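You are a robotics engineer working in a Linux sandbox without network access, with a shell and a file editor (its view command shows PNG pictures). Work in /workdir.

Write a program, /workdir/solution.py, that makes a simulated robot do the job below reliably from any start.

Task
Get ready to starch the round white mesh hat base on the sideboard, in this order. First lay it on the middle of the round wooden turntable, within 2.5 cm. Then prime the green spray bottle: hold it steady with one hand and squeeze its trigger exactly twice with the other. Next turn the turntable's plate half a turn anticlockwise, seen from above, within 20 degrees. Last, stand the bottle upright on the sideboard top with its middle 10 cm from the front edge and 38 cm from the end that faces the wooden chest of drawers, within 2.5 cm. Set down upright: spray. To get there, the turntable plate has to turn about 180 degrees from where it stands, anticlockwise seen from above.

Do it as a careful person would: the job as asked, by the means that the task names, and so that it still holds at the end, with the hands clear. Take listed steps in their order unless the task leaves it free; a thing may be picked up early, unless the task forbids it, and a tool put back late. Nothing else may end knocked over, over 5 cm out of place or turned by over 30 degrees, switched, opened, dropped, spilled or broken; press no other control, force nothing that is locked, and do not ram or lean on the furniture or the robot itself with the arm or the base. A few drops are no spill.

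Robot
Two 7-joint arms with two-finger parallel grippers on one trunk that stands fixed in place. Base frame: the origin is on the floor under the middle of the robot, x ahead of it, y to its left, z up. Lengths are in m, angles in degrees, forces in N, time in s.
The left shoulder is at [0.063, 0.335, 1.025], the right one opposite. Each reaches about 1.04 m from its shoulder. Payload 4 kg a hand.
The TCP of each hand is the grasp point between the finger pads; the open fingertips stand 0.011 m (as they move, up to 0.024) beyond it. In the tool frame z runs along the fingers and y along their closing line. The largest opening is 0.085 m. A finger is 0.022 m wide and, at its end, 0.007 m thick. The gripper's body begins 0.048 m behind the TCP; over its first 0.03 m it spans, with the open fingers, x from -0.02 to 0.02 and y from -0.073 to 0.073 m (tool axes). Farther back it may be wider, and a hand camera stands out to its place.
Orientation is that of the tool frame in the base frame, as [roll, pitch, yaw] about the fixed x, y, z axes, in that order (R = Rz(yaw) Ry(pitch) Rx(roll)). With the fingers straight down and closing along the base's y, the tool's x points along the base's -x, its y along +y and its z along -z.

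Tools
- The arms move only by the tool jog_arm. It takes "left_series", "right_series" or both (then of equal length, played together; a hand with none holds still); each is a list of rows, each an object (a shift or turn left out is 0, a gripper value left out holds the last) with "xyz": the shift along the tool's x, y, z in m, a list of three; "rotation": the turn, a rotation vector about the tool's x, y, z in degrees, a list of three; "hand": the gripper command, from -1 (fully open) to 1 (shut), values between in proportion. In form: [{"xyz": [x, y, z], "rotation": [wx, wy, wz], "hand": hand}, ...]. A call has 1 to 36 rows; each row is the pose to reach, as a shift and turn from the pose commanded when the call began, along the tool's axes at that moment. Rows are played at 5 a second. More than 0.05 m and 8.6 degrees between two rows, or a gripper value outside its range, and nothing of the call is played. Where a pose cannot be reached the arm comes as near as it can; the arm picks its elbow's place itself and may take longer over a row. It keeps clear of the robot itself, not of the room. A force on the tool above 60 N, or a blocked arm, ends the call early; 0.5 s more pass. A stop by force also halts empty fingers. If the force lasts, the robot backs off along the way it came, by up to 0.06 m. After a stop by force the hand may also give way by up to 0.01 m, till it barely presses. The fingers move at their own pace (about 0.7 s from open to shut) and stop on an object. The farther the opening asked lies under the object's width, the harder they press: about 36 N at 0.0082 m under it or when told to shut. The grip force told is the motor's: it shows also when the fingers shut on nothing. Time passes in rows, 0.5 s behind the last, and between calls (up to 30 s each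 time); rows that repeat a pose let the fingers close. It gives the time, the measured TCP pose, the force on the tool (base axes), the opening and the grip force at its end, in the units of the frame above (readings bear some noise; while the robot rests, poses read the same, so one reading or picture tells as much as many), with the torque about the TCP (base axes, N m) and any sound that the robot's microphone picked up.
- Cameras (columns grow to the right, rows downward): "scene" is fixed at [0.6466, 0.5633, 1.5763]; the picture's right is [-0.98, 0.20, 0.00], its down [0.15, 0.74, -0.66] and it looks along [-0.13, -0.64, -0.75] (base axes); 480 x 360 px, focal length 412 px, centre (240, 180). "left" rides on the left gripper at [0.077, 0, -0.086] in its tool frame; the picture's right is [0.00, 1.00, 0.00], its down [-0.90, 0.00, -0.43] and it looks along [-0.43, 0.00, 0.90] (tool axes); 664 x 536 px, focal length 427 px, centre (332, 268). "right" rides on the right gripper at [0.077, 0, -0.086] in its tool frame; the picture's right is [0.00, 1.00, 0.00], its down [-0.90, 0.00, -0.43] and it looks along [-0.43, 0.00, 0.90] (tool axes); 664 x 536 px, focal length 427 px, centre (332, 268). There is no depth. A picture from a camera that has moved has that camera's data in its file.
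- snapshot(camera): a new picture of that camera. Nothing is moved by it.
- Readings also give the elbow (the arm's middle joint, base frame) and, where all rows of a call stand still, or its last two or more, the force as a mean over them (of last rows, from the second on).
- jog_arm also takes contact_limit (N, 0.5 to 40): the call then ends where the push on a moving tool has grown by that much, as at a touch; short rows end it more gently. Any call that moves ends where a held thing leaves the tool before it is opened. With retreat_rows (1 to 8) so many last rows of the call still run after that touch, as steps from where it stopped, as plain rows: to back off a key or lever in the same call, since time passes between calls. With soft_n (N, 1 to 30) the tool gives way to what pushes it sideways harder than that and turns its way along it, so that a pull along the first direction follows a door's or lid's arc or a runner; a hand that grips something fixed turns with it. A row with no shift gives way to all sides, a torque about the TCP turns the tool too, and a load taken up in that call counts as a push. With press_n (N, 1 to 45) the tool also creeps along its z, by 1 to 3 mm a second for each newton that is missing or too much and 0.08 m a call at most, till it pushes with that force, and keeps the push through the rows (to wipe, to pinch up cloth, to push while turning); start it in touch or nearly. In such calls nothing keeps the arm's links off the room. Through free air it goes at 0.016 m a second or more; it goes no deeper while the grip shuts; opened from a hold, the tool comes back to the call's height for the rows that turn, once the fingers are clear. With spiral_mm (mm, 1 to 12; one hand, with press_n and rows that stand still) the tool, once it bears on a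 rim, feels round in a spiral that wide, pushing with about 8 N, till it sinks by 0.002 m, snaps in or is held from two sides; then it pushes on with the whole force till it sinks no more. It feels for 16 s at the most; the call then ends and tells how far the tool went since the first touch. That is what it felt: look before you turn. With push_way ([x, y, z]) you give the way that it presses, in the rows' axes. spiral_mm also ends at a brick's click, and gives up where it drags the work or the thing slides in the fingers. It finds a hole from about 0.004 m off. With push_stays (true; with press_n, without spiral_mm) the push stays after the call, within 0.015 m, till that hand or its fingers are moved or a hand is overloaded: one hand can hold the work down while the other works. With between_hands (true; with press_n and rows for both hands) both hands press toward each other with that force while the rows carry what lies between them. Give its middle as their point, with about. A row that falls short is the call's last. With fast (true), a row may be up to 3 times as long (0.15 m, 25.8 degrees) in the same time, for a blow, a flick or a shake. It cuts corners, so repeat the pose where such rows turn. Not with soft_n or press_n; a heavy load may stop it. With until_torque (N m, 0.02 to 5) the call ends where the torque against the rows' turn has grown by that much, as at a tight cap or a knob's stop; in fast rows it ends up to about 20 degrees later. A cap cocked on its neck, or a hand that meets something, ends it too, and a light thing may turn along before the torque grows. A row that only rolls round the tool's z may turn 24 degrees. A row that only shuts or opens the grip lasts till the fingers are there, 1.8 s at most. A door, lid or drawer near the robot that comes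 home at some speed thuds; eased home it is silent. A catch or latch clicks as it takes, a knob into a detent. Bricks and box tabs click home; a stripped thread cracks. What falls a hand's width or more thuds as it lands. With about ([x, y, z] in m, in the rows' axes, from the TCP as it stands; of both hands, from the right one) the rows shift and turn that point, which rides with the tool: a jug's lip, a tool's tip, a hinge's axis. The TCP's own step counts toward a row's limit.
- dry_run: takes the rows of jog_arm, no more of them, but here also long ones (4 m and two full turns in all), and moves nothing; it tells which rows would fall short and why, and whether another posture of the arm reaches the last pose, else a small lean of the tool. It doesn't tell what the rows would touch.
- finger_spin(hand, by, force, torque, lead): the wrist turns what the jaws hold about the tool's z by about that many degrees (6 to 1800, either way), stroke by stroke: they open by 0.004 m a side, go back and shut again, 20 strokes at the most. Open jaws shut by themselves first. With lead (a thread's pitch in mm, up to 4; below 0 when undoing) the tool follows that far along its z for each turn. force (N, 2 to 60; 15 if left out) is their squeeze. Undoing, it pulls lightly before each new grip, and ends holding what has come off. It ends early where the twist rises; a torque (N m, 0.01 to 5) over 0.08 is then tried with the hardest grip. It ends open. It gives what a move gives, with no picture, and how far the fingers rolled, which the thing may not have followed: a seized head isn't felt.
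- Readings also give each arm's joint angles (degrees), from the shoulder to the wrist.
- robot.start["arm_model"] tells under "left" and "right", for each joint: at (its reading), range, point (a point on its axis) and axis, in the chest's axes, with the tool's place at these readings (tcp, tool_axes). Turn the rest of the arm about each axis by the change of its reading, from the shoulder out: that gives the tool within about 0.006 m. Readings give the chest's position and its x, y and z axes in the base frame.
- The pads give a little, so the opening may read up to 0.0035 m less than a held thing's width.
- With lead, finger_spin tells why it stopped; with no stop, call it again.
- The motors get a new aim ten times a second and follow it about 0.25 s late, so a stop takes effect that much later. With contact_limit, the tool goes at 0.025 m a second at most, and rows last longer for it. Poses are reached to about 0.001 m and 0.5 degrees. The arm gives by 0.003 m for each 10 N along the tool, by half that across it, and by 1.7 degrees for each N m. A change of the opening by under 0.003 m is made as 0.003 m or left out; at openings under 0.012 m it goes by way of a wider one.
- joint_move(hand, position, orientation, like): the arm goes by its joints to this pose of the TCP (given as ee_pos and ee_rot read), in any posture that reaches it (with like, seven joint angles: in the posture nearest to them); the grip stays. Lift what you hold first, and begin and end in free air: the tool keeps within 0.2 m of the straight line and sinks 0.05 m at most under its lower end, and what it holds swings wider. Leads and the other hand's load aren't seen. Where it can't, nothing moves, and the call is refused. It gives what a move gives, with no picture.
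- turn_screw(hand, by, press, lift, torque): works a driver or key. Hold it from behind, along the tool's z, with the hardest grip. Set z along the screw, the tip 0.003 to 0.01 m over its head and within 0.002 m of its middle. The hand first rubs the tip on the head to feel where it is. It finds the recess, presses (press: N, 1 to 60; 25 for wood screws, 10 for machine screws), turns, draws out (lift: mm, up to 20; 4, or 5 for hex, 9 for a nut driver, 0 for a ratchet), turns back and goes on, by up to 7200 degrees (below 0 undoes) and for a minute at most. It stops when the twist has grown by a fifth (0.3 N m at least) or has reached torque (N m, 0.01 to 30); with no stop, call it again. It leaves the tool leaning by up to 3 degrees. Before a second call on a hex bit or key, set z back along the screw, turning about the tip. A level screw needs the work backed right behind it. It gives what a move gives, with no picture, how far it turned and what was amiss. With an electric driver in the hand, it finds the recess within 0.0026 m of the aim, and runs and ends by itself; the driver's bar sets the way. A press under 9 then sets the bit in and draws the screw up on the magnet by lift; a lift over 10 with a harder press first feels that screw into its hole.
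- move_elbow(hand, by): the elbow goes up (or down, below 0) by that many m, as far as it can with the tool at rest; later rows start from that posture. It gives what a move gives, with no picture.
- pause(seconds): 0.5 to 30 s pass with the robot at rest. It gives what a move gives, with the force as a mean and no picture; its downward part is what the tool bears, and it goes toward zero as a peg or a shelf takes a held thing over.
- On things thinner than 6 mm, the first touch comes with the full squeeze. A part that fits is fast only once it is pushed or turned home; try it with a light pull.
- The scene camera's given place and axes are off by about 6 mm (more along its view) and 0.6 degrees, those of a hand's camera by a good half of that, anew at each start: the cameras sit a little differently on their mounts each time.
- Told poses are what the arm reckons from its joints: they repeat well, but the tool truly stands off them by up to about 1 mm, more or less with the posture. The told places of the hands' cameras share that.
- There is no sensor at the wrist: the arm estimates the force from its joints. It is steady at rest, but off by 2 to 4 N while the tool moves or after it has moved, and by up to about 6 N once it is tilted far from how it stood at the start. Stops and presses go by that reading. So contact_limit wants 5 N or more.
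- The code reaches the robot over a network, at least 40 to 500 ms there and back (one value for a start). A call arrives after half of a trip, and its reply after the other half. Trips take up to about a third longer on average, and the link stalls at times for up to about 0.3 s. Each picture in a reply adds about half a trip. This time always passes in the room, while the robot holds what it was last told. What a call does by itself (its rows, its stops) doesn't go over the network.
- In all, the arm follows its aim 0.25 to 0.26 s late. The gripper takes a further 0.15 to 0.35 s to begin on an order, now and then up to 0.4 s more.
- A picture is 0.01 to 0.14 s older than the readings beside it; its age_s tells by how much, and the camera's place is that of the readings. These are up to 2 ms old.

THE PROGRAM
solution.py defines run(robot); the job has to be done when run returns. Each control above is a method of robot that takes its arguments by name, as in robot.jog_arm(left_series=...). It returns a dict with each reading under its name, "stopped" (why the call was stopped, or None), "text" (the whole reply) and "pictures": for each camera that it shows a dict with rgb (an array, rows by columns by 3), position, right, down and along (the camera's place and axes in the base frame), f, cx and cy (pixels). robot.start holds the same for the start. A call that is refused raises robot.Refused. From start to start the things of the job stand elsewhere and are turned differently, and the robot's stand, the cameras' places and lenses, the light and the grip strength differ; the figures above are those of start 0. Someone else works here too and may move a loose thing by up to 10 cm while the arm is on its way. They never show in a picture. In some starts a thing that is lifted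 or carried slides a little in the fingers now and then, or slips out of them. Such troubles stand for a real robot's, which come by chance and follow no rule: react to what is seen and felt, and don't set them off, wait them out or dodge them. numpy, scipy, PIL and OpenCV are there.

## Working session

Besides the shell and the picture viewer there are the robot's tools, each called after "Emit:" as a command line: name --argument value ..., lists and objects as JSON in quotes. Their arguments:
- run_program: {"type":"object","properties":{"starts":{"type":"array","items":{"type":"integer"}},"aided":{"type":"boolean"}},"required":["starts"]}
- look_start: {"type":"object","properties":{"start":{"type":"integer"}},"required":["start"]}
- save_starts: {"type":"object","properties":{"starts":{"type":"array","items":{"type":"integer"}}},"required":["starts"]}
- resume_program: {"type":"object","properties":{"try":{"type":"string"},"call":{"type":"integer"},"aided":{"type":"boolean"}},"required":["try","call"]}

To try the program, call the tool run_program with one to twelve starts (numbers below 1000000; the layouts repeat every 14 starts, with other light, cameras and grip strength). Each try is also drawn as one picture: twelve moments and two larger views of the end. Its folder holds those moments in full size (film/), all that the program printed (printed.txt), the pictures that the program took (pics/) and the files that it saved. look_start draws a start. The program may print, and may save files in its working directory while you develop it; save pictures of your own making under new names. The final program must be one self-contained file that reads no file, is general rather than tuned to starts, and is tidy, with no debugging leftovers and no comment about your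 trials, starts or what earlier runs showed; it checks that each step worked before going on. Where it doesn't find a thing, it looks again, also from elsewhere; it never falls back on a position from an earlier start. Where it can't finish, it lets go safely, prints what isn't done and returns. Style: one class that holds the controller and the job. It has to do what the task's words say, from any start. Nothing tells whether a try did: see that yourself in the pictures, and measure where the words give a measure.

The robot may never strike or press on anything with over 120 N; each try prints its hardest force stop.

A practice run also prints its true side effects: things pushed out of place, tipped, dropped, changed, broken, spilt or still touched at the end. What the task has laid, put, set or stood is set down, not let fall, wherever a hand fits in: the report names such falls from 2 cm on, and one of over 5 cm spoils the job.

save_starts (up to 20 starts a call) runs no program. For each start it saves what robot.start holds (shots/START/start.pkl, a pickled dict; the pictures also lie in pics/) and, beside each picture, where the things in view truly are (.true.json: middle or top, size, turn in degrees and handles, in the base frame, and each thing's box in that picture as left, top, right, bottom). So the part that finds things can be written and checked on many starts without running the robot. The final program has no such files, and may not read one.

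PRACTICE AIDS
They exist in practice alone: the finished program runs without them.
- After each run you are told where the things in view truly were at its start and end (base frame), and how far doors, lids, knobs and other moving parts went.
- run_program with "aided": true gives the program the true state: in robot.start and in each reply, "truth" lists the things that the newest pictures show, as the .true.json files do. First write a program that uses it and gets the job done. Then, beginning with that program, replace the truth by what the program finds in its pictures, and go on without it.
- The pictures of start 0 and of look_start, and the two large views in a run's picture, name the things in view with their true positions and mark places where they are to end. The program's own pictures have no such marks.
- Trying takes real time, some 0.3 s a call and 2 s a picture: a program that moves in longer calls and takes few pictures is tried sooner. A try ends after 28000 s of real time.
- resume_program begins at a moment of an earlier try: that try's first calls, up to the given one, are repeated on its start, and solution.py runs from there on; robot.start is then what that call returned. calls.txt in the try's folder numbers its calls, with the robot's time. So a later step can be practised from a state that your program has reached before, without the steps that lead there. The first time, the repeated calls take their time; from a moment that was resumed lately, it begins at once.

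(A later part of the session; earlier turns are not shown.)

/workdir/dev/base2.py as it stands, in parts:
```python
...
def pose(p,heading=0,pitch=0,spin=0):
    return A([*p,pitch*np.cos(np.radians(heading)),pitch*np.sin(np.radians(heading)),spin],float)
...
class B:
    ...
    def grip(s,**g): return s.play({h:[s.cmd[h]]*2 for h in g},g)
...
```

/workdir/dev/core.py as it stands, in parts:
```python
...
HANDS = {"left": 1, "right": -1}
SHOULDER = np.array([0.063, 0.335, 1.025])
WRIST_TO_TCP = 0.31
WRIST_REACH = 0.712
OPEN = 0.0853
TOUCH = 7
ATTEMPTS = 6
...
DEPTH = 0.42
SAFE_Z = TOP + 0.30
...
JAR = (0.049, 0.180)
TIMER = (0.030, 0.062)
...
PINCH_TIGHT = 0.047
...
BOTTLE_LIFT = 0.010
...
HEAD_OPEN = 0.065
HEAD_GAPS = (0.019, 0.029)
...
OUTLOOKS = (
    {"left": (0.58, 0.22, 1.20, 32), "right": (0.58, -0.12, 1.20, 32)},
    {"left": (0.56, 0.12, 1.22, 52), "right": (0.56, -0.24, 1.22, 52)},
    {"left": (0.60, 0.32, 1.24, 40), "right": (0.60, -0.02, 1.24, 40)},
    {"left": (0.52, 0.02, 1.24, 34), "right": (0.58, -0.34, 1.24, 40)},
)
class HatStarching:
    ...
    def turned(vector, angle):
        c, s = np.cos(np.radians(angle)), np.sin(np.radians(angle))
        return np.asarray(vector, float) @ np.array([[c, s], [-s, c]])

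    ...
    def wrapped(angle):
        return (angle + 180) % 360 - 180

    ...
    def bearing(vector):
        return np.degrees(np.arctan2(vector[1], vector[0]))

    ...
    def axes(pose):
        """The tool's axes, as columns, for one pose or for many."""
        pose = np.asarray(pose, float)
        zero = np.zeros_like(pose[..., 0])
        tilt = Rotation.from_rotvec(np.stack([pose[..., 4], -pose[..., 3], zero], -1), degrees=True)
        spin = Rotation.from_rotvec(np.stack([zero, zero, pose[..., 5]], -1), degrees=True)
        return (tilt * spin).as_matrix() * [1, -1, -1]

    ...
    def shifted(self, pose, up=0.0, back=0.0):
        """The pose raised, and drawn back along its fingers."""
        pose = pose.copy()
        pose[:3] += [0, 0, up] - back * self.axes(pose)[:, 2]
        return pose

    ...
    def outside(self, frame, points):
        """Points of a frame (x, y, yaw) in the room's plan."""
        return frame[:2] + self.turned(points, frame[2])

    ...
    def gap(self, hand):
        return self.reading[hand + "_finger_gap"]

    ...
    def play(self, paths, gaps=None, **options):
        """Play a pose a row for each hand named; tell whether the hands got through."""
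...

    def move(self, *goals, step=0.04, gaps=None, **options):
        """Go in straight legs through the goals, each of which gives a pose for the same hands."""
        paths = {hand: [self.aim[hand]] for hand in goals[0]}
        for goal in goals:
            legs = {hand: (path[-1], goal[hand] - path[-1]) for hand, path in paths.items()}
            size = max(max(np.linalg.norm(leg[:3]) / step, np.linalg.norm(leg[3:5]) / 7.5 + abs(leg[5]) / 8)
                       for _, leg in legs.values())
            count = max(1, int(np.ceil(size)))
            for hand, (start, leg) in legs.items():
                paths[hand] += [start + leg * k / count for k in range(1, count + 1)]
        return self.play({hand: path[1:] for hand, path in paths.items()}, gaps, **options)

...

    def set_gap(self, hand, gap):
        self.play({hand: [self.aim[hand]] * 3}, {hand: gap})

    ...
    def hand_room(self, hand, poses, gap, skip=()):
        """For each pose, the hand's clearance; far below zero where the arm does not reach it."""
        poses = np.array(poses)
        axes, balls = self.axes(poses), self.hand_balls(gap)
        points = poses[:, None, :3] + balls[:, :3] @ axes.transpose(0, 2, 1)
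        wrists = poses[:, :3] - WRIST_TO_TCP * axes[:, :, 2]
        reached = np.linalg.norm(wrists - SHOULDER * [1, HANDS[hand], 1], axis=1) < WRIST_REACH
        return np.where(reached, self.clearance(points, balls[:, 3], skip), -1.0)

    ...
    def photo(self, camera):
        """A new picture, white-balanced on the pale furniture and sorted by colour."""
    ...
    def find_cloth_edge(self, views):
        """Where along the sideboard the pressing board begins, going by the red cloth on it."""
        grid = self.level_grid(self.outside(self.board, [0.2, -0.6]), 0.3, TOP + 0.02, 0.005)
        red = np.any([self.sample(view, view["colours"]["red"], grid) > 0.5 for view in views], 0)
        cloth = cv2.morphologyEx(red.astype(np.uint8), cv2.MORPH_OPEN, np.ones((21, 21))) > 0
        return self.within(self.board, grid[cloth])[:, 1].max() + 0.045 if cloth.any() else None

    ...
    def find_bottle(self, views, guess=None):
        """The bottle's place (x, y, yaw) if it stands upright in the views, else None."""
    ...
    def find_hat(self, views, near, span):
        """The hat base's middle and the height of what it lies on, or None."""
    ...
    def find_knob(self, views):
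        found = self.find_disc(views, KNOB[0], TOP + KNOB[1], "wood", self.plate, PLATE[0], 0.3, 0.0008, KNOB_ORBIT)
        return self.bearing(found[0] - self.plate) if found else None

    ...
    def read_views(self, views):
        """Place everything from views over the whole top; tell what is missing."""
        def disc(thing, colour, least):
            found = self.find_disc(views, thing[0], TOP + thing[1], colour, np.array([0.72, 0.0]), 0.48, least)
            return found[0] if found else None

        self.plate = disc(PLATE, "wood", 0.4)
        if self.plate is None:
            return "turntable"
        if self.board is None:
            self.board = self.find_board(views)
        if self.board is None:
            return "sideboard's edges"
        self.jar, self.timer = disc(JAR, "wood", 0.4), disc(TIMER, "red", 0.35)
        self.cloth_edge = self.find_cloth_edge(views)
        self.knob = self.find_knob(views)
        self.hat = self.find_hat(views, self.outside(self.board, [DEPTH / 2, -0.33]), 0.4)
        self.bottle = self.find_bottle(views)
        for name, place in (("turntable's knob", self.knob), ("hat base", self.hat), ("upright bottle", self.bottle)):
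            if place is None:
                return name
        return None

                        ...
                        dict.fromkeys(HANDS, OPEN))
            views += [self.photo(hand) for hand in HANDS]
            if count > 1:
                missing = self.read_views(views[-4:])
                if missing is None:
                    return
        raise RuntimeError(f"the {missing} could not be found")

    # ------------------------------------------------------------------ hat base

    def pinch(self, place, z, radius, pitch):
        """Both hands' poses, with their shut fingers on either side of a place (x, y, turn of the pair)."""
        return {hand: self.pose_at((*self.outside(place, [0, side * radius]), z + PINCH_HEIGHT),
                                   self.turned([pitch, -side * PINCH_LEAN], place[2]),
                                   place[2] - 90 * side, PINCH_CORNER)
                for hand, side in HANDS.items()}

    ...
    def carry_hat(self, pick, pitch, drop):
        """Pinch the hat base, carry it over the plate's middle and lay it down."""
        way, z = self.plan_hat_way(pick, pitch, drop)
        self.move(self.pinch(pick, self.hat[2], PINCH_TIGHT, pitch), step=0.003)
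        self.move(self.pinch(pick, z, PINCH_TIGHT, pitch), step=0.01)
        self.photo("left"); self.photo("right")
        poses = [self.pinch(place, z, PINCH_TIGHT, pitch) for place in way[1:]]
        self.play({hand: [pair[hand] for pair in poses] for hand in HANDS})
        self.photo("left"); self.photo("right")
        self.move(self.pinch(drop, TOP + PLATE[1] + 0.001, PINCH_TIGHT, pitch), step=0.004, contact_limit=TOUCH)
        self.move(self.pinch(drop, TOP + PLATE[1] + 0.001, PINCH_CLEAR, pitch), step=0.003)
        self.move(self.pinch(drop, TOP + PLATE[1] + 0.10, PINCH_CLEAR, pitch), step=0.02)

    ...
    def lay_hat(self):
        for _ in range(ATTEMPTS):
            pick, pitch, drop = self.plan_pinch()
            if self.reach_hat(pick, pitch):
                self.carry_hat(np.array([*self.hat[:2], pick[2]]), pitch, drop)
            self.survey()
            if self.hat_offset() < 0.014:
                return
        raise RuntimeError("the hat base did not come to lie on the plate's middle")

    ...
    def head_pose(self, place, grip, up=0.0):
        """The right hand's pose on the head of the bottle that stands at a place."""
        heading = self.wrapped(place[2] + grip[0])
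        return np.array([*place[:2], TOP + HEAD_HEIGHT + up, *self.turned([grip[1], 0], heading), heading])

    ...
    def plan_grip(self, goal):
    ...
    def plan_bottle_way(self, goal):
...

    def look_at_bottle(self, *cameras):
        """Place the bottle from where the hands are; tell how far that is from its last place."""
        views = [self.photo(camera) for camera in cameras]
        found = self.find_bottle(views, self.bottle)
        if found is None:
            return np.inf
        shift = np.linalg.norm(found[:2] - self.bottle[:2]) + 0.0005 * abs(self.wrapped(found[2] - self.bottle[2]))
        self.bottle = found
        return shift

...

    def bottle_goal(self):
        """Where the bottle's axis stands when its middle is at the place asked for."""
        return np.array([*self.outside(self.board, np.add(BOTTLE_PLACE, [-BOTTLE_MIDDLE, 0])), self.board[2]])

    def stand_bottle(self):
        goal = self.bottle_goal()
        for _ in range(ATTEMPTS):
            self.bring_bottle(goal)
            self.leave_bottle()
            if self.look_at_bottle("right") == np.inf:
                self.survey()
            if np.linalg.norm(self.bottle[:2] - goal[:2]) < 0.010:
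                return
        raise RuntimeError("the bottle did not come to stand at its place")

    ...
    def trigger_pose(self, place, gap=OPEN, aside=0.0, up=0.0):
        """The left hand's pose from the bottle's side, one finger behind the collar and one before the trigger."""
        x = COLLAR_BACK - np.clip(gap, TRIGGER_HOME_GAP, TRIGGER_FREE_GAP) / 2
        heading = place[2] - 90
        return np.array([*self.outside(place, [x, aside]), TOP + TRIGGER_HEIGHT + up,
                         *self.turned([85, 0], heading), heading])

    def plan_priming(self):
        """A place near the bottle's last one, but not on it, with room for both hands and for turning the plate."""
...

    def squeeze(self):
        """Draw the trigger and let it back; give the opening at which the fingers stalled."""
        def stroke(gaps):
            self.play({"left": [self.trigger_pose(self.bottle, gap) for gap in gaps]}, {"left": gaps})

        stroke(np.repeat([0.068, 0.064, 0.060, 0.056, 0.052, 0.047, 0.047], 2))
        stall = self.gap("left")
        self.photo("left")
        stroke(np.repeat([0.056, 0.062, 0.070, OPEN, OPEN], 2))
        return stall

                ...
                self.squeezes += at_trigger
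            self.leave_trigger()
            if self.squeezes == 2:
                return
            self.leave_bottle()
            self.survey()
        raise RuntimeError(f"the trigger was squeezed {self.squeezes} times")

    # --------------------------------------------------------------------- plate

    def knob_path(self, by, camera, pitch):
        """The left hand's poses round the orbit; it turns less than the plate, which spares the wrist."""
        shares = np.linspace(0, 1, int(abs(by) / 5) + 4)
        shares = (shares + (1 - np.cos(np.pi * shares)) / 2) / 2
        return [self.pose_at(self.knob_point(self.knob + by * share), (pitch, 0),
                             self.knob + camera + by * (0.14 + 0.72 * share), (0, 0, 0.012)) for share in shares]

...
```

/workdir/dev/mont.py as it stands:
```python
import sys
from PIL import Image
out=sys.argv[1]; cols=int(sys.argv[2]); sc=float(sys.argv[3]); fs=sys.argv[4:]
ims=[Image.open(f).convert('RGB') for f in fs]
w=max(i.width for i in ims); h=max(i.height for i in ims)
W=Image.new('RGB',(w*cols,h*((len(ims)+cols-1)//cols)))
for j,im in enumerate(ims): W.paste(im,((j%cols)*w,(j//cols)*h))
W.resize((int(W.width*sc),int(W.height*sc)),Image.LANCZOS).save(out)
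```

```bash
cd /workdir; cut -c1-260 runs/011_start0/log.txt | head -90; ls runs/011_start0/pics | head -30
```

```text
[2 7s] play -> True l [0.5795, 0.2202, 1.2001] F[2.7, -1.5, -1.3] g0.0852/0 q[29, 8, 15, 78, 7, 63, -17] r [0.5797, -0.1203, 1.2004] F[0.4, 1.0, 0.4] g0.0852/0 q[24, 14, -10, 70, 20, 69, -35]
      pic call 3 left B[0.626, 0.004, 0.814] y175.0 t0 S[0.794, -0.246, 0.912] y0.0 t0 P[0.75, 0.19, 0.834] y-90.0 tNone [-0.0, 0.0]
      pic call 4 right B[0.626, 0.004, 0.814] y175.0 t0 S[0.794, -0.246, 0.912] y0.0 t0 P[0.75, 0.19, 0.834] y-90.0 tNone [-0.0, 0.0]
[5 10s] play -> True l [0.5593, 0.1196, 1.2195] F[1.6, 0.9, -0.3] g0.0852/0 q[45, 2, 6, 94, 42, 48, -58] r [0.5595, -0.2399, 1.2205] F[-0.2, 0.9, 1.1] g0.0852/0 q[15, -6, -4, 102, 25, 36, -32]
      pic call 6 left B[0.626, 0.004, 0.814] y175.0 t0 S[0.794, -0.246, 0.912] y0.0 t0 P[0.75, 0.19, 0.834] y-90.0 tNone [-0.0, 0.0]
      pic call 7 right B[0.626, 0.004, 0.814] y175.0 t0 S[0.794, -0.246, 0.912] y0.0 t0 P[0.75, 0.19, 0.834] y-90.0 tNone [-0.0, 0.0]
[7 10s] find_disc -> ([0.749, 0.19] 0.8446) r=0.109 z=0.834
[7 10s] find_board -> [0.579, 0.348, 0.0] 
[7 10s] find_disc -> ([0.845, -0.033] 0.7273) r=0.049 z=0.980
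[7 10s] find_disc -> ([0.667, -0.198] 0.9012) r=0.030 z=0.862
[7 10s] find_cloth_edge -> -0.65 
[7 10s] find_disc -> ([0.654, 0.186] 0.6779) r=0.009 z=0.858
[7 10s] find_knob -> -178.1 
[7 10s] find_disc -> ([0.626, 0.005] 0.7398) r=0.056 z=0.829
[7 10s] find_disc -> ([0.623, 0.021] 0.6058) r=0.056 z=0.863
[7 10s] find_hat -> [0.626, 0.005, 0.8] 
[7 10s] find_bottle -> [0.8, -0.247, -1.688] (0 0.8151 0.4217 0.7798)
[7 10s] read_views -> None board=[0.579, 0.348, 0.0] plate=[0.749, 0.19] knob=-178.1 hat=[0.626, 0.005, 0.8] bottle=[0.8, -0.247, -1.688] jar=[0.845, -0.033] timer=[0.667, -0.198] cloth_edge=-0.65
[7 10s] plan_pinch -> ([0.626, 0.005, 0.0] 12 [0.749, 0.19, -10.0]) 
[9 22s] play -> True l [0.622, 0.0918, 0.923] F[1.7, -0.5, -0.4] g0.0000/28 q[7, 36, -8, 86, -25, 42, 93] r [0.6221, -0.0824, 0.9233] F[1.3, 0.6, 1.5] g0.0000/28 q[2, 38, -18, 86, -15, 40, 85]
      pic call 10 left B[0.626, 0.004, 0.814] y175.0 t0 S[0.794, -0.246, 0.912] y0.0 t0 P[0.75, 0.19, 0.834] y-90.0 tNone [-0.0, 0.0]
      pic call 11 right B[0.626, 0.004, 0.814] y175.0 t0 S[0.794, -0.246, 0.912] y0.0 t0 P[0.75, 0.19, 0.834] y-90.0 tNone [-0.0, 0.0]
[11 22s] find_disc -> ([0.627, 0.004] 0.7266) r=0.056 z=0.829
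[11 22s] find_disc -> ([0.618, 0.004] 0.3183) r=0.056 z=0.863
[11 22s] find_hat -> [0.627, 0.004, 0.8] 
[11 22s] look_at_hat -> 0.00165 
[12 23s] play -> True l [0.6226, 0.0919, 0.8927] F[2.4, 0.2, -1.3] g0.0000/29 q[7, 39, -9, 88, -26, 38, 95] r [0.6229, -0.0839, 0.8921] F[1.5, 0.3, 1.0] g0.0000/29 q[2, 40, -19, 88, -15, 36, 87]
[13 27s] play -> True l [0.6229, 0.0909, 0.8326] F[1.4, 1.1, -1.2] g0.0000/28 q[5, 44, -12, 91, -27, 30, 99] r [0.6234, -0.0835, 0.8325] F[0.8, 1.2, 0.1] g0.0000/29 q[1, 46, -20, 91, -15, 28, 89]
      pic call 14 left B[0.626, 0.004, 0.814] y175.0 t0 S[0.794, -0.246, 0.912] y0.0 t0 P[0.75, 0.19, 0.834] y-90.0 tNone [-0.0, 0.0]
      pic call 15 right B[0.626, 0.004, 0.814] y175.0 t0 S[0.794, -0.246, 0.912] y0.0 t0 P[0.75, 0.19, 0.834] y-90.0 tNone [-0.0, 0.0]
[15 27s] find_disc -> ([0.627, 0.007] 0.345) r=0.056 z=0.829
[15 27s] find_disc -> None r=0.056 z=0.863
[15 27s] find_hat -> [0.627, 0.007, 0.8] 
[15 27s] look_at_hat -> 0.003548 
[16 28s] play -> True l [0.6224, 0.0943, 0.833] F[1.4, 1.2, -1.5] g0.0000/29 q[4, 44, -12, 91, -27, 30, 100] r [0.6231, -0.0801, 0.8328] F[0.7, 0.5, 0.7] g0.0000/29 q[1, 46, -20, 91, -15, 28, 89]
[16 28s] reach_hat -> True 
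[16 28s] plan_hat_way -> (arr(25, 3) 0.846) 
[17 31s] play -> True l [0.6237, 0.0804, 0.8323] F[1.1, 8.0, -0.5] g0.0000/29 q[7, 45, -11, 91, -26, 30, 97] r [0.6238, -0.065, 0.8325] F[1.4, -6.0, 2.1] g0.0000/29 q[4, 46, -19, 90, -15, 28, 86]
[18 32s] play -> True l [0.6235, 0.0768, 0.8783] F[1.6, 3.6, -1.2] g0.0000/28 q[9, 40, -9, 88, -26, 36, 94] r [0.6227, -0.0614, 0.8785] F[1.7, -3.4, -0.4] g0.0000/29 q[5, 42, -17, 88, -16, 34, 86]
      pic call 19 left B[0.626, 0.008, 0.861] y175.0 t0 S[0.794, -0.246, 0.912] y0.0 t0 P[0.75, 0.19, 0.834] y-90.0 tNone [-0.0, 0.0]
      pic call 20 right B[0.626, 0.008, 0.861] y175.0 t0 S[0.794, -0.246, 0.912] y0.0 t0 P[0.75, 0.19, 0.834] y-90.0 tNone [-0.0, 0.0]
[22 40s] play -> True l [0.7563, 0.2571, 0.8787] F[1.0, 1.2, -1.3] g0.0000/26 q[-9, 59, -9, 48, -21, 68, 112] r [0.733, 0.1239, 0.8786] F[-0.1, -2.1, 1.9] g0.0000/30 q[29, 62, -3, 40, -11, 53, 55]
      pic call 23 left B[0.748, 0.19, 0.861] y165.0 t0 S[0.794, -0.246, 0.912] y0.0 t0 P[0.75, 0.19, 0.834] y-90.0 tNone [-0.0, 0.0]
      pic call 24 right B[0.748, 0.19, 0.861] y165.0 t0 S[0.794, -0.246, 0.912] y0.0 t0 P[0.75, 0.19, 0.834] y-90.0 tNone [-0.0, 0.0]
[25 42s] play -> True l [0.7563, 0.2574, 0.8675] F[3.0, 1.9, -0.8] g0.0000/26 q[-9, 60, -9, 49, -21, 67, 112] r [0.7334, 0.1241, 0.8674] F[0.8, -1.3, 1.1] g0.0000/29 q[29, 63, -3, 41, -11, 51, 56]
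[26 44s] play -> True l [0.7592, 0.2763, 0.8674] F[1.6, -0.1, -1.6] g0.0000/29 q[-10, 60, -9, 47, -21, 69, 113] r [0.73, 0.1052, 0.8686] F[1.3, 0.6, 1.2] g0.0000/29 q[27, 61, -4, 46, -11, 49, 57]
[27 46s] play -> True l [0.7594, 0.2765, 0.9659] F[2.0, 0.3, -0.8] g0.0000/28 q[-10, 57, -9, 37, -20, 82, 107] r [0.7296, 0.1048, 0.9664] F[1.1, 0.6, -1.2] g0.0000/29 q[27, 57, -4, 35, -10, 63, 54]
[27 46s] carry_hat -> None 
      !! call 28 jog_arm None {'left hand out of reach, approached as far as the arm can': 'row 4 (row 4: joint 4 at its end (1 is at the shoulder); short by 0.033 m and 0.0 degrees)', 'right hand out of reach, approached as far as the arm can': 'row 4 (row 4:
[28 48s] play -> False l [0.7581, 0.2759, 1.0675] F[1.2, 1.2, -0.5] g0.0852/0 q[-8, 64, -7, 1, -23, 108, 96] r [0.7287, 0.104, 1.0678] F[1.7, 1.1, 1.5] g0.0852/0 q[28, 64, 1, 2, -12, 89, 49]
      !! call 29 jog_arm None {'left hand out of reach, approached as far as the arm can': 'row 1 (row 1: joint 4 at its end (1 is at the shoulder); short by 0.026 m and 0.0 degrees)', 'right hand out of reach, approached as far as the arm can': 'row 1 (row 1:
[29 50s] play -> False l [0.7567, 0.276, 1.0736] F[0.3, 0.8, -1.0] g0.0852/0 q[-8, 64, -7, 1, -23, 108, 96] r [0.7268, 0.1031, 1.0774] F[0.9, 0.1, -0.1] g0.0852/0 q[28, 63, 1, 2, -13, 89, 49]
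      pic call 30 left B[0.748, 0.19, 0.848] y165.0 t0 S[0.794, -0.246, 0.912] y0.0 t0 P[0.75, 0.19, 0.834] y-90.0 tNone [-0.0, -0.0]
      pic call 31 right B[0.748, 0.19, 0.848] y165.0 t0 S[0.794, -0.246, 0.912] y0.0 t0 P[0.75, 0.19, 0.834] y-90.0 tNone [-0.0, -0.0]
      !! call 32 jog_arm None {'left hand out of reach, approached as far as the arm can': 'row 1 (row 1: joint 4 at its end (1 is at the shoulder); short by 0.02 m and 0.0 degrees)', 'right hand out of reach, approached as far as the arm can': 'row 1 (row 1: 
[32 52s] play -> False l [0.7553, 0.2763, 1.0799] F[1.3, 1.0, -1.3] g0.0852/0 q[-8, 63, -7, 1, -23, 108, 96] r [0.7246, 0.1019, 1.0878] F[0.9, -1.7, 0.7] g0.0852/0 q[28, 62, 3, 2, -14, 89, 49]
      !! call 33 jog_arm None {'left hand out of reach, approached as far as the arm can': 'row 1 (row 1: joint 4 at its end (1 is at the shoulder); short by 0.015 m and 0.0 degrees)'}
[33 57s] play -> False l [0.7537, 0.2756, 1.0851] F[1.8, 0.8, -1.5] g0.0852/0 q[-8, 63, -6, 1, -23, 108, 96] r [0.723, 0.1008, 1.0986] F[2.0, 0.2, 0.6] g0.0852/0 q[29, 61, 11, 1, -22, 90, 49]
      pic call 34 left B[0.748, 0.19, 0.848] y165.0 t0 S[0.794, -0.246, 0.912] y0.0 t0 P[0.75, 0.19, 0.834] y-90.0 tNone [-0.0, -0.0]
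      pic call 35 right B[0.748, 0.19, 0.848] y165.0 t0 S[0.794, -0.246, 0.912] y0.0 t0 P[0.75, 0.19, 0.834] y-90.0 tNone [-0.0, -0.0]
[35 57s] find_disc -> ([0.751, 0.191] 0.8598) r=0.109 z=0.834
[35 57s] find_disc -> ([0.744, 0.182] 0.5799) r=0.049 z=0.980
[35 57s] find_disc -> None r=0.030 z=0.862
[35 57s] find_cloth_edge -> None 
[35 57s] find_disc -> ([0.656, 0.189] 0.5091) r=0.009 z=0.858
[35 57s] find_knob -> -178.8 
[35 57s] find_disc -> ([0.746, 0.194] 0.4664) r=0.056 z=0.829
[35 57s] find_disc -> ([0.748, 0.19] 0.8929) r=0.056 z=0.863
[35 57s] find_hat -> [0.748, 0.19, 0.834] 
[35 57s] find_bottle -> None 
[35 57s] read_views -> upright bottle board=[0.579, 0.348, 0.0] plate=[0.751, 0.191] knob=-178.8 hat=[0.748, 0.19, 0.834] bottle=None jar=[0.744, 0.182] timer=None cloth_edge=None
      !! call 36 jog_arm None {'left hand out of reach, approached as far as the arm can': 'row 1 (row 1: joint 4 at its end (1 is at the shoulder); short by 0.008 m and 0.0 degrees)', 'right hand out of reach, approached as far as the arm can': 'row 1 (row 1:
[36 62s] play -> False l [0.753, 0.276, 1.0913] F[0.8, -0.3, -0.5] g0.0852/0 q[-8, 62, -7, 2, -23, 108, 96] r [0.723, 0.1006, 1.0988] F[1.2, -0.1, 0.0] g0.0852/0 q[28, 61, 11, 1, -22, 90, 49]
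[37 69s] play -> True l [0.599, 0.3182, 1.241] F[1.7, -0.7, -0.3] g0.0852/0 q[-18, 5, -23, 80, 5, 56, -5] r [0.5992, -0.0196, 1.2402] F[1.0, -0.2, 0.6] g0.0852/0 q[65, 23, 41, 59, 5, 68, -32]
      pic call 38 left B[0.748, 0.19, 0.848] y165.0 t0 S[0.794, -0.246, 0.912] y0.0 t0 P[0.75, 0.19, 0.834] y-90.0 tNone [-0.0, -0.0]
      pic call 39 right B[0.748, 0.19, 0.848] y165.0 t0 S[0.794, -0.246, 0.912] y0.0 t0 P[0.75, 0.19, 0.834] y-90.0 tNone [-0.0, -0.0]
[39 69s] find_disc -> ([0.75, 0.191] 0.8598) r=0.109 z=0.834
[39 69s] find_disc -> ([0.844, -0.03] 0.7633) r=0.049 z=0.980
[39 69s] find_disc -> ([0.67, -0.194] 0.586) r=0.030 z=0.862
[39 69s] find_cloth_edge -> None 
[39 69s] find_disc -> ([0.655, 0.189] 0.5102) r=0.009 z=0.858
[39 69s] find_knob -> -178.8 
[39 69s] find_disc -> ([0.756, 0.185] 0.6083) r=0.056 z=0.829
[39 69s] find_disc -> ([0.748, 0.19] 0.8929) r=0.056 z=0.863
[39 69s] find_hat -> [0.748, 0.19, 0.834] 
[39 69s] find_bottle -> [0.8, -0.244, -0.245] (0 0 0 0.8116)
[39 69s] read_views -> None board=[0.579, 0.348, 0.0] plate=[0.75, 0.191] knob=-178.8 hat=[0.748, 0.19, 0.834] bottle=[0.8, -0.244, -0.245] jar=[0.844, -0.03] timer=[0.67, -0.194] cloth_edge=None
[39 69s] lay_hat -> None 
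[39 69s] plan_priming -> [0.689, -0.087, 28.0] 
[39 69s] plan_grip -> (0 38) 
000_left.json
000_left.png
000_right.json
000_right.png
000_scene.json
000_scene.png
004_left.json
004_left.png
005_right.json
005_right.png
007_left.json
007_left.png
008_right.json
008_right.png
012_left.json
012_left.png
013_right.json
013_right.png
017_left.json
017_left.png
018_right.json
018_right.png
023_left.json
023_left.png
024_right.json
024_right.png
028_left.json
028_left.png
029_right.json
029_right.png
```

```bash
cd /workdir; cut -c1-260 runs/011_start0/log.txt | sed -n '91,115p'; ls runs/011_start0/pics | grep png | tr '\n' ' '; cd runs/011_start0/pics; python3 /workdir/dev/mont.py /workdir/dev/m.png 4 0.6 012_left.png 013_right.png 017_left.png 018_right.png 023_left.png 024_right.png 028_left.png 029_right.png $(ls *.png | sed -n '22,25p')
```

```text
[40 77s] play -> True l [0.5597, 0.2285, 1.16] F[2.1, 0.1, -1.1] g0.0852/0 q[-42, 12, -31, 98, -53, 59, 92] r [0.7708, -0.2437, 1.0936] F[0.8, 0.8, 0.5] g0.0653/0 q[25, 33, 29, 68, -17, 46, 2]
      pic call 41 right B[0.748, 0.19, 0.848] y165.0 t0 S[0.794, -0.246, 0.912] y0.0 t0 P[0.75, 0.19, 0.834] y-90.0 tNone [-0.0, -0.0]
      pic call 42 left B[0.748, 0.19, 0.848] y165.0 t0 S[0.794, -0.246, 0.912] y0.0 t0 P[0.75, 0.19, 0.834] y-90.0 tNone [-0.0, -0.0]
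[42 77s] find_bottle -> [0.803, -0.246, -0.542] (0.5587 0.7496)
[42 77s] look_at_bottle -> 0.003086 
[43 80s] play -> True r [0.7855, -0.2451, 1.0588] F[1.2, -0.6, -0.1] g0.0653/0 q[25, 36, 30, 69, -20, 42, 4]
[44 83s] play -> True r [0.8011, -0.2457, 1.0135] F[0.2, 0.5, 0.3] g0.0653/0 q[23, 40, 28, 71, -21, 36, 6]
      pic call 45 right B[0.748, 0.19, 0.848] y165.0 t0 S[0.794, -0.246, 0.912] y0.0 t0 P[0.75, 0.19, 0.834] y-90.0 tNone [-0.0, -0.0]
[45 83s] find_bottle -> None 
[45 83s] look_at_bottle -> inf 
[46 87s] play -> True r [0.8008, -0.245, 1.0143] F[0.6, 0.3, 0.4] g0.0653/0 q[23, 40, 28, 71, -21, 36, 5]
[47 89s] play -> True r [0.7731, -0.2457, 1.0942] F[-0.4, 1.3, -1.1] g0.0653/0 q[25, 33, 30, 68, -18, 46, 3]
[47 89s] take_bottle -> False 
      pic call 48 right B[0.748, 0.19, 0.848] y165.0 t0 S[0.794, -0.246, 0.912] y0.0 t0 P[0.75, 0.19, 0.834] y-90.0 tNone [-0.0, -0.0]
      pic call 49 left B[0.748, 0.19, 0.848] y165.0 t0 S[0.794, -0.246, 0.912] y0.0 t0 P[0.75, 0.19, 0.834] y-90.0 tNone [-0.0, -0.0]
[49 89s] find_bottle -> [0.802, -0.246, -0.39] (0.5994 0.7692)
[49 89s] look_at_bottle -> 0.0008017 
[49 89s] plan_grip -> (0 38) 
[50 91s] play -> True l [0.5597, 0.2285, 1.16] F[2.2, 0.3, -0.7] g0.0852/0 q[-42, 12, -31, 98, -53, 59, 92] r [0.772, -0.2458, 1.0939] F[-0.6, 0.3, -0.3] g0.0653/0 q[26, 33, 30, 68, -18, 45, 3]
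      pic call 51 right B[0.748, 0.19, 0.848] y165.0 t0 S[0.794, -0.246, 0.912] y0.0 t0 P[0.75, 0.19, 0.834] y-90.0 tNone [-0.0, -0.0]
      pic call 52 left B[0.748, 0.19, 0.848] y165.0 t0 S[0.794, -0.246, 0.912] y0.0 t0 P[0.75, 0.19, 0.834] y-90.0 tNone [-0.0, -0.0]
[52 91s] find_bottle -> [0.802, -0.246, -1.409] (0.6056 0.7698)
[52 91s] look_at_bottle -> 0.0007096 
[53 93s] play -> True r [0.7849, -0.2461, 1.058] F[1.1, -0.1, -0.7] g0.0653/0 q[25, 36, 29, 70, -18, 41, 2]
[54 96s] play -> True r [0.7997, -0.2461, 1.0132] F[1.3, -1.0, 0.0] g0.0653/0 q[23, 39, 27, 71, -20, 36, 3]
000_left.png 000_right.png 000_scene.png 004_left.png 005_right.png 007_left.png 008_right.png 012_left.png 013_right.png 017_left.png 018_right.png 023_left.png 024_right.png 028_left.png 029_right.png 037_left.png 038_right.png 042_left.png 043_right.png 048_left.png 049_right.png 052_right.png 053_left.png 057_right.png 061_right.png 062_left.png 064_right.png 065_left.png 069_right.png 073_right.png 074_left.png 076_right.png 077_left.png 081_right.png 084_right.png 085_left.png 088_right.png 089_left.png 093_right.png 096_right.png 097_left.png 100_right.png 101_left.png 105_right.png 108_right.png 109_left.png 112_right.png 113_left.png 116_right.png 120_right.png 121_left.png 
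```

View /workdir/dev/m.png

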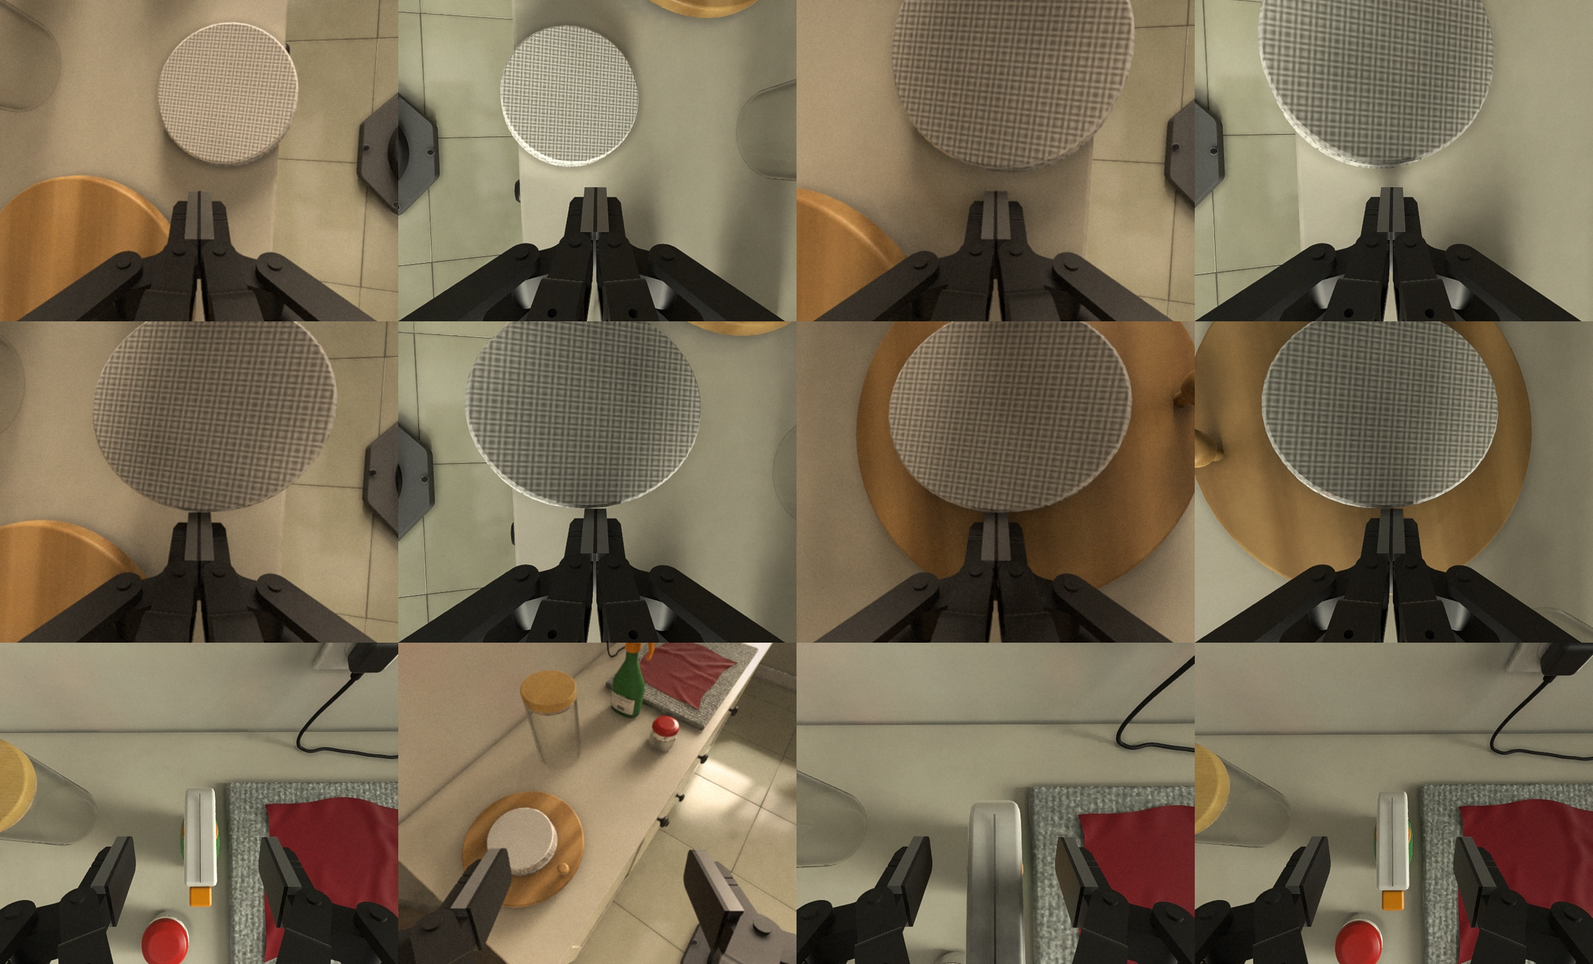

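```bash
cd /workdir; python3 - <<'E'
s=open('dev/core.py').read()
a=s.index("    def move(self"); b=s.index("    def set_gap")
s=s[:a]+'''    def legs(self, goals, step):
        """Rows in straight legs through the goals, each of which gives a pose for the same hands."""
        paths = {hand: [self.aim[hand]] for hand in goals[0]}
        for goal in goals:
            legs = {hand: (path[-1], goal[hand] - path[-1]) for hand, path in paths.items()}
            size = max(max(np.linalg.norm(leg[:3]) / step, np.linalg.norm(leg[3:5]) / 7.5 + abs(leg[5]) / 8)
                       for _, leg in legs.values())
            count = max(1, int(np.ceil(size)))
            for hand, (start, leg) in legs.items():
                paths[hand] += [start + leg * k / count for k in range(1, count + 1)]
        return {hand: path[1:] for hand, path in paths.items()}

    def move(self, goal, step=0.04, gaps=None, **options):
        return self.play(self.legs([goal], step), gaps, **options)

    def wrist(self, hand, pose):
        """The wrist's place from the shoulder, for one pose or for many."""
        return pose[..., :3] - WRIST_TO_TCP * self.axes(pose)[..., 2] - SHOULDER * [1, HANDS[hand], 1]

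    def drawn_in(self, hand, pose):
        """The pose, drawn toward the shoulder at the same height if it is out of reach."""
        wrist = self.wrist(hand, pose)
        share = np.sqrt(max(WRIST_REACH ** 2 - wrist[2] ** 2, 0.0)) / np.linalg.norm(wrist[:2])
        return pose - max(0.0, 1 - share) * np.array([*wrist[:2], 0, 0, 0, 0])

    def travel(self, goal, gaps=None):
        """Take empty hands up, across above all the things, and down to the goal."""
        def aloft(poses):
            return {hand: self.shifted(poses[hand], up=max(0, SAFE_Z - poses[hand][2])) for hand in goal}

        for _ in range(2):
            paths = self.legs([aloft(self.aim), aloft(goal), goal], 0.03)
            if self.play({hand: [self.drawn_in(hand, pose) for pose in path] for hand, path in paths.items()}, gaps):
                return True
        return False

'''+s[b:]
s=s.replace("""        wrists = poses[:, :3] - WRIST_TO_TCP * axes[:, :, 2]
        reached = np.linalg.norm(wrists - SHOULDER * [1, HANDS[hand], 1], axis=1) < WRIST_REACH
""","""        reached = np.linalg.norm(self.wrist(hand, poses), axis=1) < WRIST_REACH
""")
a=s.index("        self.jar, self.timer = disc(JAR"); b=s.index("    # ------------------------------------------------------------------ hat base")
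s=s[:a]+'''        if self.cloth_edge is None:
            self.cloth_edge = self.find_cloth_edge(views)
        self.jar, self.timer = disc(JAR, "wood", 0.4), disc(TIMER, "red", 0.35)
        self.knob = self.find_knob(views)
        self.hat = self.find_hat(views, self.outside(self.board, [DEPTH / 2, -0.33]), 0.4)
        self.bottle = self.find_bottle(views)
        for name, place in (("turntable's knob", self.knob), ("hat base", self.hat), ("upright bottle", self.bottle)):
            if place is None:
                return name
        return None

    def survey(self):
        """Look over the top with both hands, and from further places while something is missing."""
        views, missing = [], "sideboard"
        for outlook in OUTLOOKS:
            if self.travel({hand: np.array([*place, 0, 0]) for hand, place in outlook.items()},
                           dict.fromkeys(HANDS, OPEN)):
                views += [self.photo(hand) for hand in HANDS]
            if len(views) > 2:
                missing = self.read_views(views)
                if missing is None and self.jar is not None and self.timer is not None:
                    return
        if missing:
            raise RuntimeError(f"the {missing} could not be found")

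'''+s[b:]
a=s.index("    def look_at_bottle"); b=s.index("    def bottle_goal")
s=s[:a]+'''    def bottle_shift(self, place):
        """How far a place that the bottle was seen at lies from the known one."""
        if place is None:
            return np.inf
        return np.linalg.norm(place[:2] - self.bottle[:2]) + 0.0004 * abs(self.wrapped(place[2] - self.bottle[2]))

    def look_at_bottle(self):
        """Place the bottle from where the hands are; tell how far that is from its last place."""
        views = [self.photo(hand) for hand in HANDS]
        found = self.find_bottle(views, self.bottle)
        shift = self.bottle_shift(found)
        if found is not None:
            self.bottle = found
        return shift

    def holds_bottle(self):
        return HEAD_GAPS[0] < self.gap("right") < HEAD_GAPS[1] and self.reading["right_gripper_force"] > 10

    def watch_pose(self):
        """The left hand's pose from which its camera sees the bottle from the side."""
        spot = self.outside(self.board, [-0.02, -0.12])
        heading = np.clip(self.bearing(self.bottle[:2] - spot), -65, -35)
        return np.array([*spot, 1.12, *self.turned([68, 0], heading), heading])

    def take_bottle(self, goal):
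        """Grip the bottle's head with the right hand; tell whether it is held."""
        def at_head(up, back):
            return {"right": self.shifted(self.head_pose(self.bottle, self.grip), up, back)}

        self.grip = self.plan_grip(goal)
        if not (self.travel({"left": self.watch_pose(), **at_head(0.0, 0.13)}, {"left": OPEN, "right": HEAD_OPEN})
                and self.look_at_bottle() < 0.02):
            return False
        if (self.move(at_head(0.015, 0.04))
                and self.move(at_head(0.0, 0.0), step=0.005, contact_limit=TOUCH)
                and self.bottle_shift(self.find_bottle([self.photo("left")], self.bottle)) < 0.018):
            self.play({"right": [self.aim["right"]] * 5}, {"right": [0.036, 0.036, 0.0, 0.0, 0.0]})
            if self.holds_bottle():
                return True
        self.leave_bottle()
        return False

    def carry_bottle(self, goal):
        """Carry the held bottle just over the top and stand it at the goal; tell whether it is still held there."""
        way = self.plan_bottle_way(goal)
        self.move({"right": self.head_pose(self.bottle, self.grip, BOTTLE_LIFT)}, step=0.004)
        arrived = self.holds_bottle() and self.play(
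            {"right": [self.head_pose(place, self.grip, BOTTLE_LIFT) for place in way[1:]]})
        x, y, *_, heading = self.aim["right"]
        self.bottle = np.array([x, y, self.wrapped(heading - self.grip[0])])
        if not self.holds_bottle():
            return False
        self.move({"right": self.head_pose(self.bottle, self.grip)}, step=0.003, contact_limit=TOUCH)
        return arrived and self.holds_bottle()

    def leave_bottle(self):
        self.play({"right": [self.aim["right"]] * 6}, {"right": [0.03, 0.03, 0.04, *[HEAD_OPEN] * 3]})
        self.play(self.legs([{"right": self.shifted(self.aim["right"], up, back)}
                             for up, back in ((0.015, 0.04), (0.0, 0.13))], 0.02))

    def bring_bottle(self, goal):
        """End with the bottle standing at the goal and its head in the right hand."""
        for _ in range(ATTEMPTS):
            if self.holds_bottle() or self.take_bottle(goal):
                if self.carry_bottle(goal):
                    return
                self.leave_bottle()
            self.survey()
        raise RuntimeError("the bottle could not be carried")

'''+s[b:]
s=s.replace("""            if self.look_at_bottle("right") == np.inf:
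                self.survey()
            if np.linalg""","""            self.survey()
            if np.linalg""")
a=s.index("    def squeeze(self"); b=s.index("    # --------------------------------------------------------------------- plate")
s=s[:a]+'''    def squeeze(self, place):
        """Draw the trigger and let it back; give the opening at which the fingers stalled."""
        def stroke(gaps):
            self.play({"left": [self.trigger_pose(place, gap) for gap in gaps]}, {"left": gaps})

        stroke(np.repeat([0.068, 0.064, 0.060, 0.056, 0.052, 0.047, 0.047], 2))
        stall = self.gap("left")
        self.photo("left")
        stroke(np.repeat([0.056, 0.062, 0.070, OPEN, OPEN], 2))
        return stall

    def reach_trigger(self):
        """Bring the open left hand round the trigger and the collar; give the bottle's place, or None."""
        if not (self.travel({"left": self.trigger_pose(self.bottle, aside=0.14, up=0.09)}, {"left": OPEN})
                and self.move({"left": self.trigger_pose(self.bottle, aside=0.10)})):
            return None
        place = self.find_bottle([self.photo("left")], self.bottle)
        if self.bottle_shift(place) > 0.015:
            return None
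        place[2] = self.bottle[2]
        there = (self.move({"left": self.trigger_pose(place, aside=0.045)})
                 and self.move({"left": self.trigger_pose(place)}, step=0.005, contact_limit=TOUCH))
        return place if there else None

    def leave_trigger(self):
        self.move({"left": self.shifted(self.aim["left"], back=0.08)}, step=0.02, gaps={"left": OPEN})

    def prime_bottle(self):
        for _ in range(ATTEMPTS):
            self.bring_bottle(self.plan_priming())
            place = self.reach_trigger()
            while place is not None and self.squeezes < 2 and self.holds_bottle():
                if not 0.0485 < self.squeeze(place) < 0.0565:
                    break
                self.squeezes += 1
            self.leave_trigger()
            if self.squeezes == 2:
                return
            self.leave_bottle()
            self.survey()
        raise RuntimeError(f"the trigger was squeezed {self.squeezes} times")

'''+s[b:]
s=s.replace("""        self.move(self.pinch(pick, z, PINCH_TIGHT, pitch), step=0.01)
""","""        self.photo("left"); self.photo("right")
        self.move(self.pinch(pick, z, PINCH_TIGHT, pitch), step=0.01)
""")
open('dev/core.py','w').write(s)
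E
cat dev/core.py dev/tail.py > solution.py
```

```text
(no output)
```

Emit:
run_program --starts '[0]' --aided true

```text
start 0: the program ran to its end; ended at 170 s after 85 calls; force stops 0; side effects: none; picture: runs/012_start0/film.png
truly, at the start (base frame, m): buckram hat base middle [0.626, 0.004, 0.814], turned 175.0 degrees; turntable top [0.75, 0.19, 0.834], turned -90.0 degrees; starch spray middle [0.794, -0.246, 0.912], turned 0.0 degrees; spray starch bottle trigger middle [0.763, -0.246, 0.98], turned to -0.0 degrees (shut 0.0, open 20.0); turntable plate middle [0.749, 0.19, 0.827], turned to 0.0 degrees (shut 0.0, open 360.0); sideboard top top [0.788, -0.35, 0.8], turned -90.0 degrees; timer dial middle [0.67, -0.2, 0.848], turned to 0.0 degrees (shut 0.0, open 355.0); kitchen timer middle [0.67, -0.2, 0.817], turned -90.0 degrees; wooden jar lid middle [0.849, -0.03, 0.967], turned -90.0 degrees
truly, at the end (base frame, m): buckram hat base middle [0.752, 0.19, 0.848], turned -14.0 degrees; turntable top [0.75, 0.19, 0.834], turned 91.0 degrees; starch spray middle [0.677, -0.032, 0.912], turned 0.0 degrees; spray starch bottle trigger middle [0.646, -0.032, 0.98], turned to -0.0 degrees (shut 0.0, open 20.0); turntable plate middle [0.751, 0.19, 0.827], turned to 180.8 degrees (shut 0.0, open 360.0); sideboard top top [0.788, -0.35, 0.8], turned -90.0 degrees; timer dial middle [0.67, -0.2, 0.848], turned to 0.0 degrees (shut 0.0, open 355.0); kitchen timer middle [0.67, -0.2, 0.817], turned -90.0 degrees
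truly, parts that move: spray starch bottle trigger turns from 0 (shut) to 20 (open) degrees: -0 at the start, -0 to 20 on the way, -0 at the end; turntable plate turns from 0 (shut) to 360 (open) degrees: 0 at the start, 0 to 180.8 on the way, 180.8 at the end; timer dial turns from 0 (shut) to 355 (open) degrees: 0 at the start, 0 to 0 on the way, 0 at the end; top sideboard drawer slides from 0 (shut) to 308 (open) mm: 0 at the start, 0 to 0 on the way, 0 at the end; left sideboard door turns from 0 (shut) to 108 (open) degrees: 0 at the start, 0 to 0 on the way, 0 at the end
```

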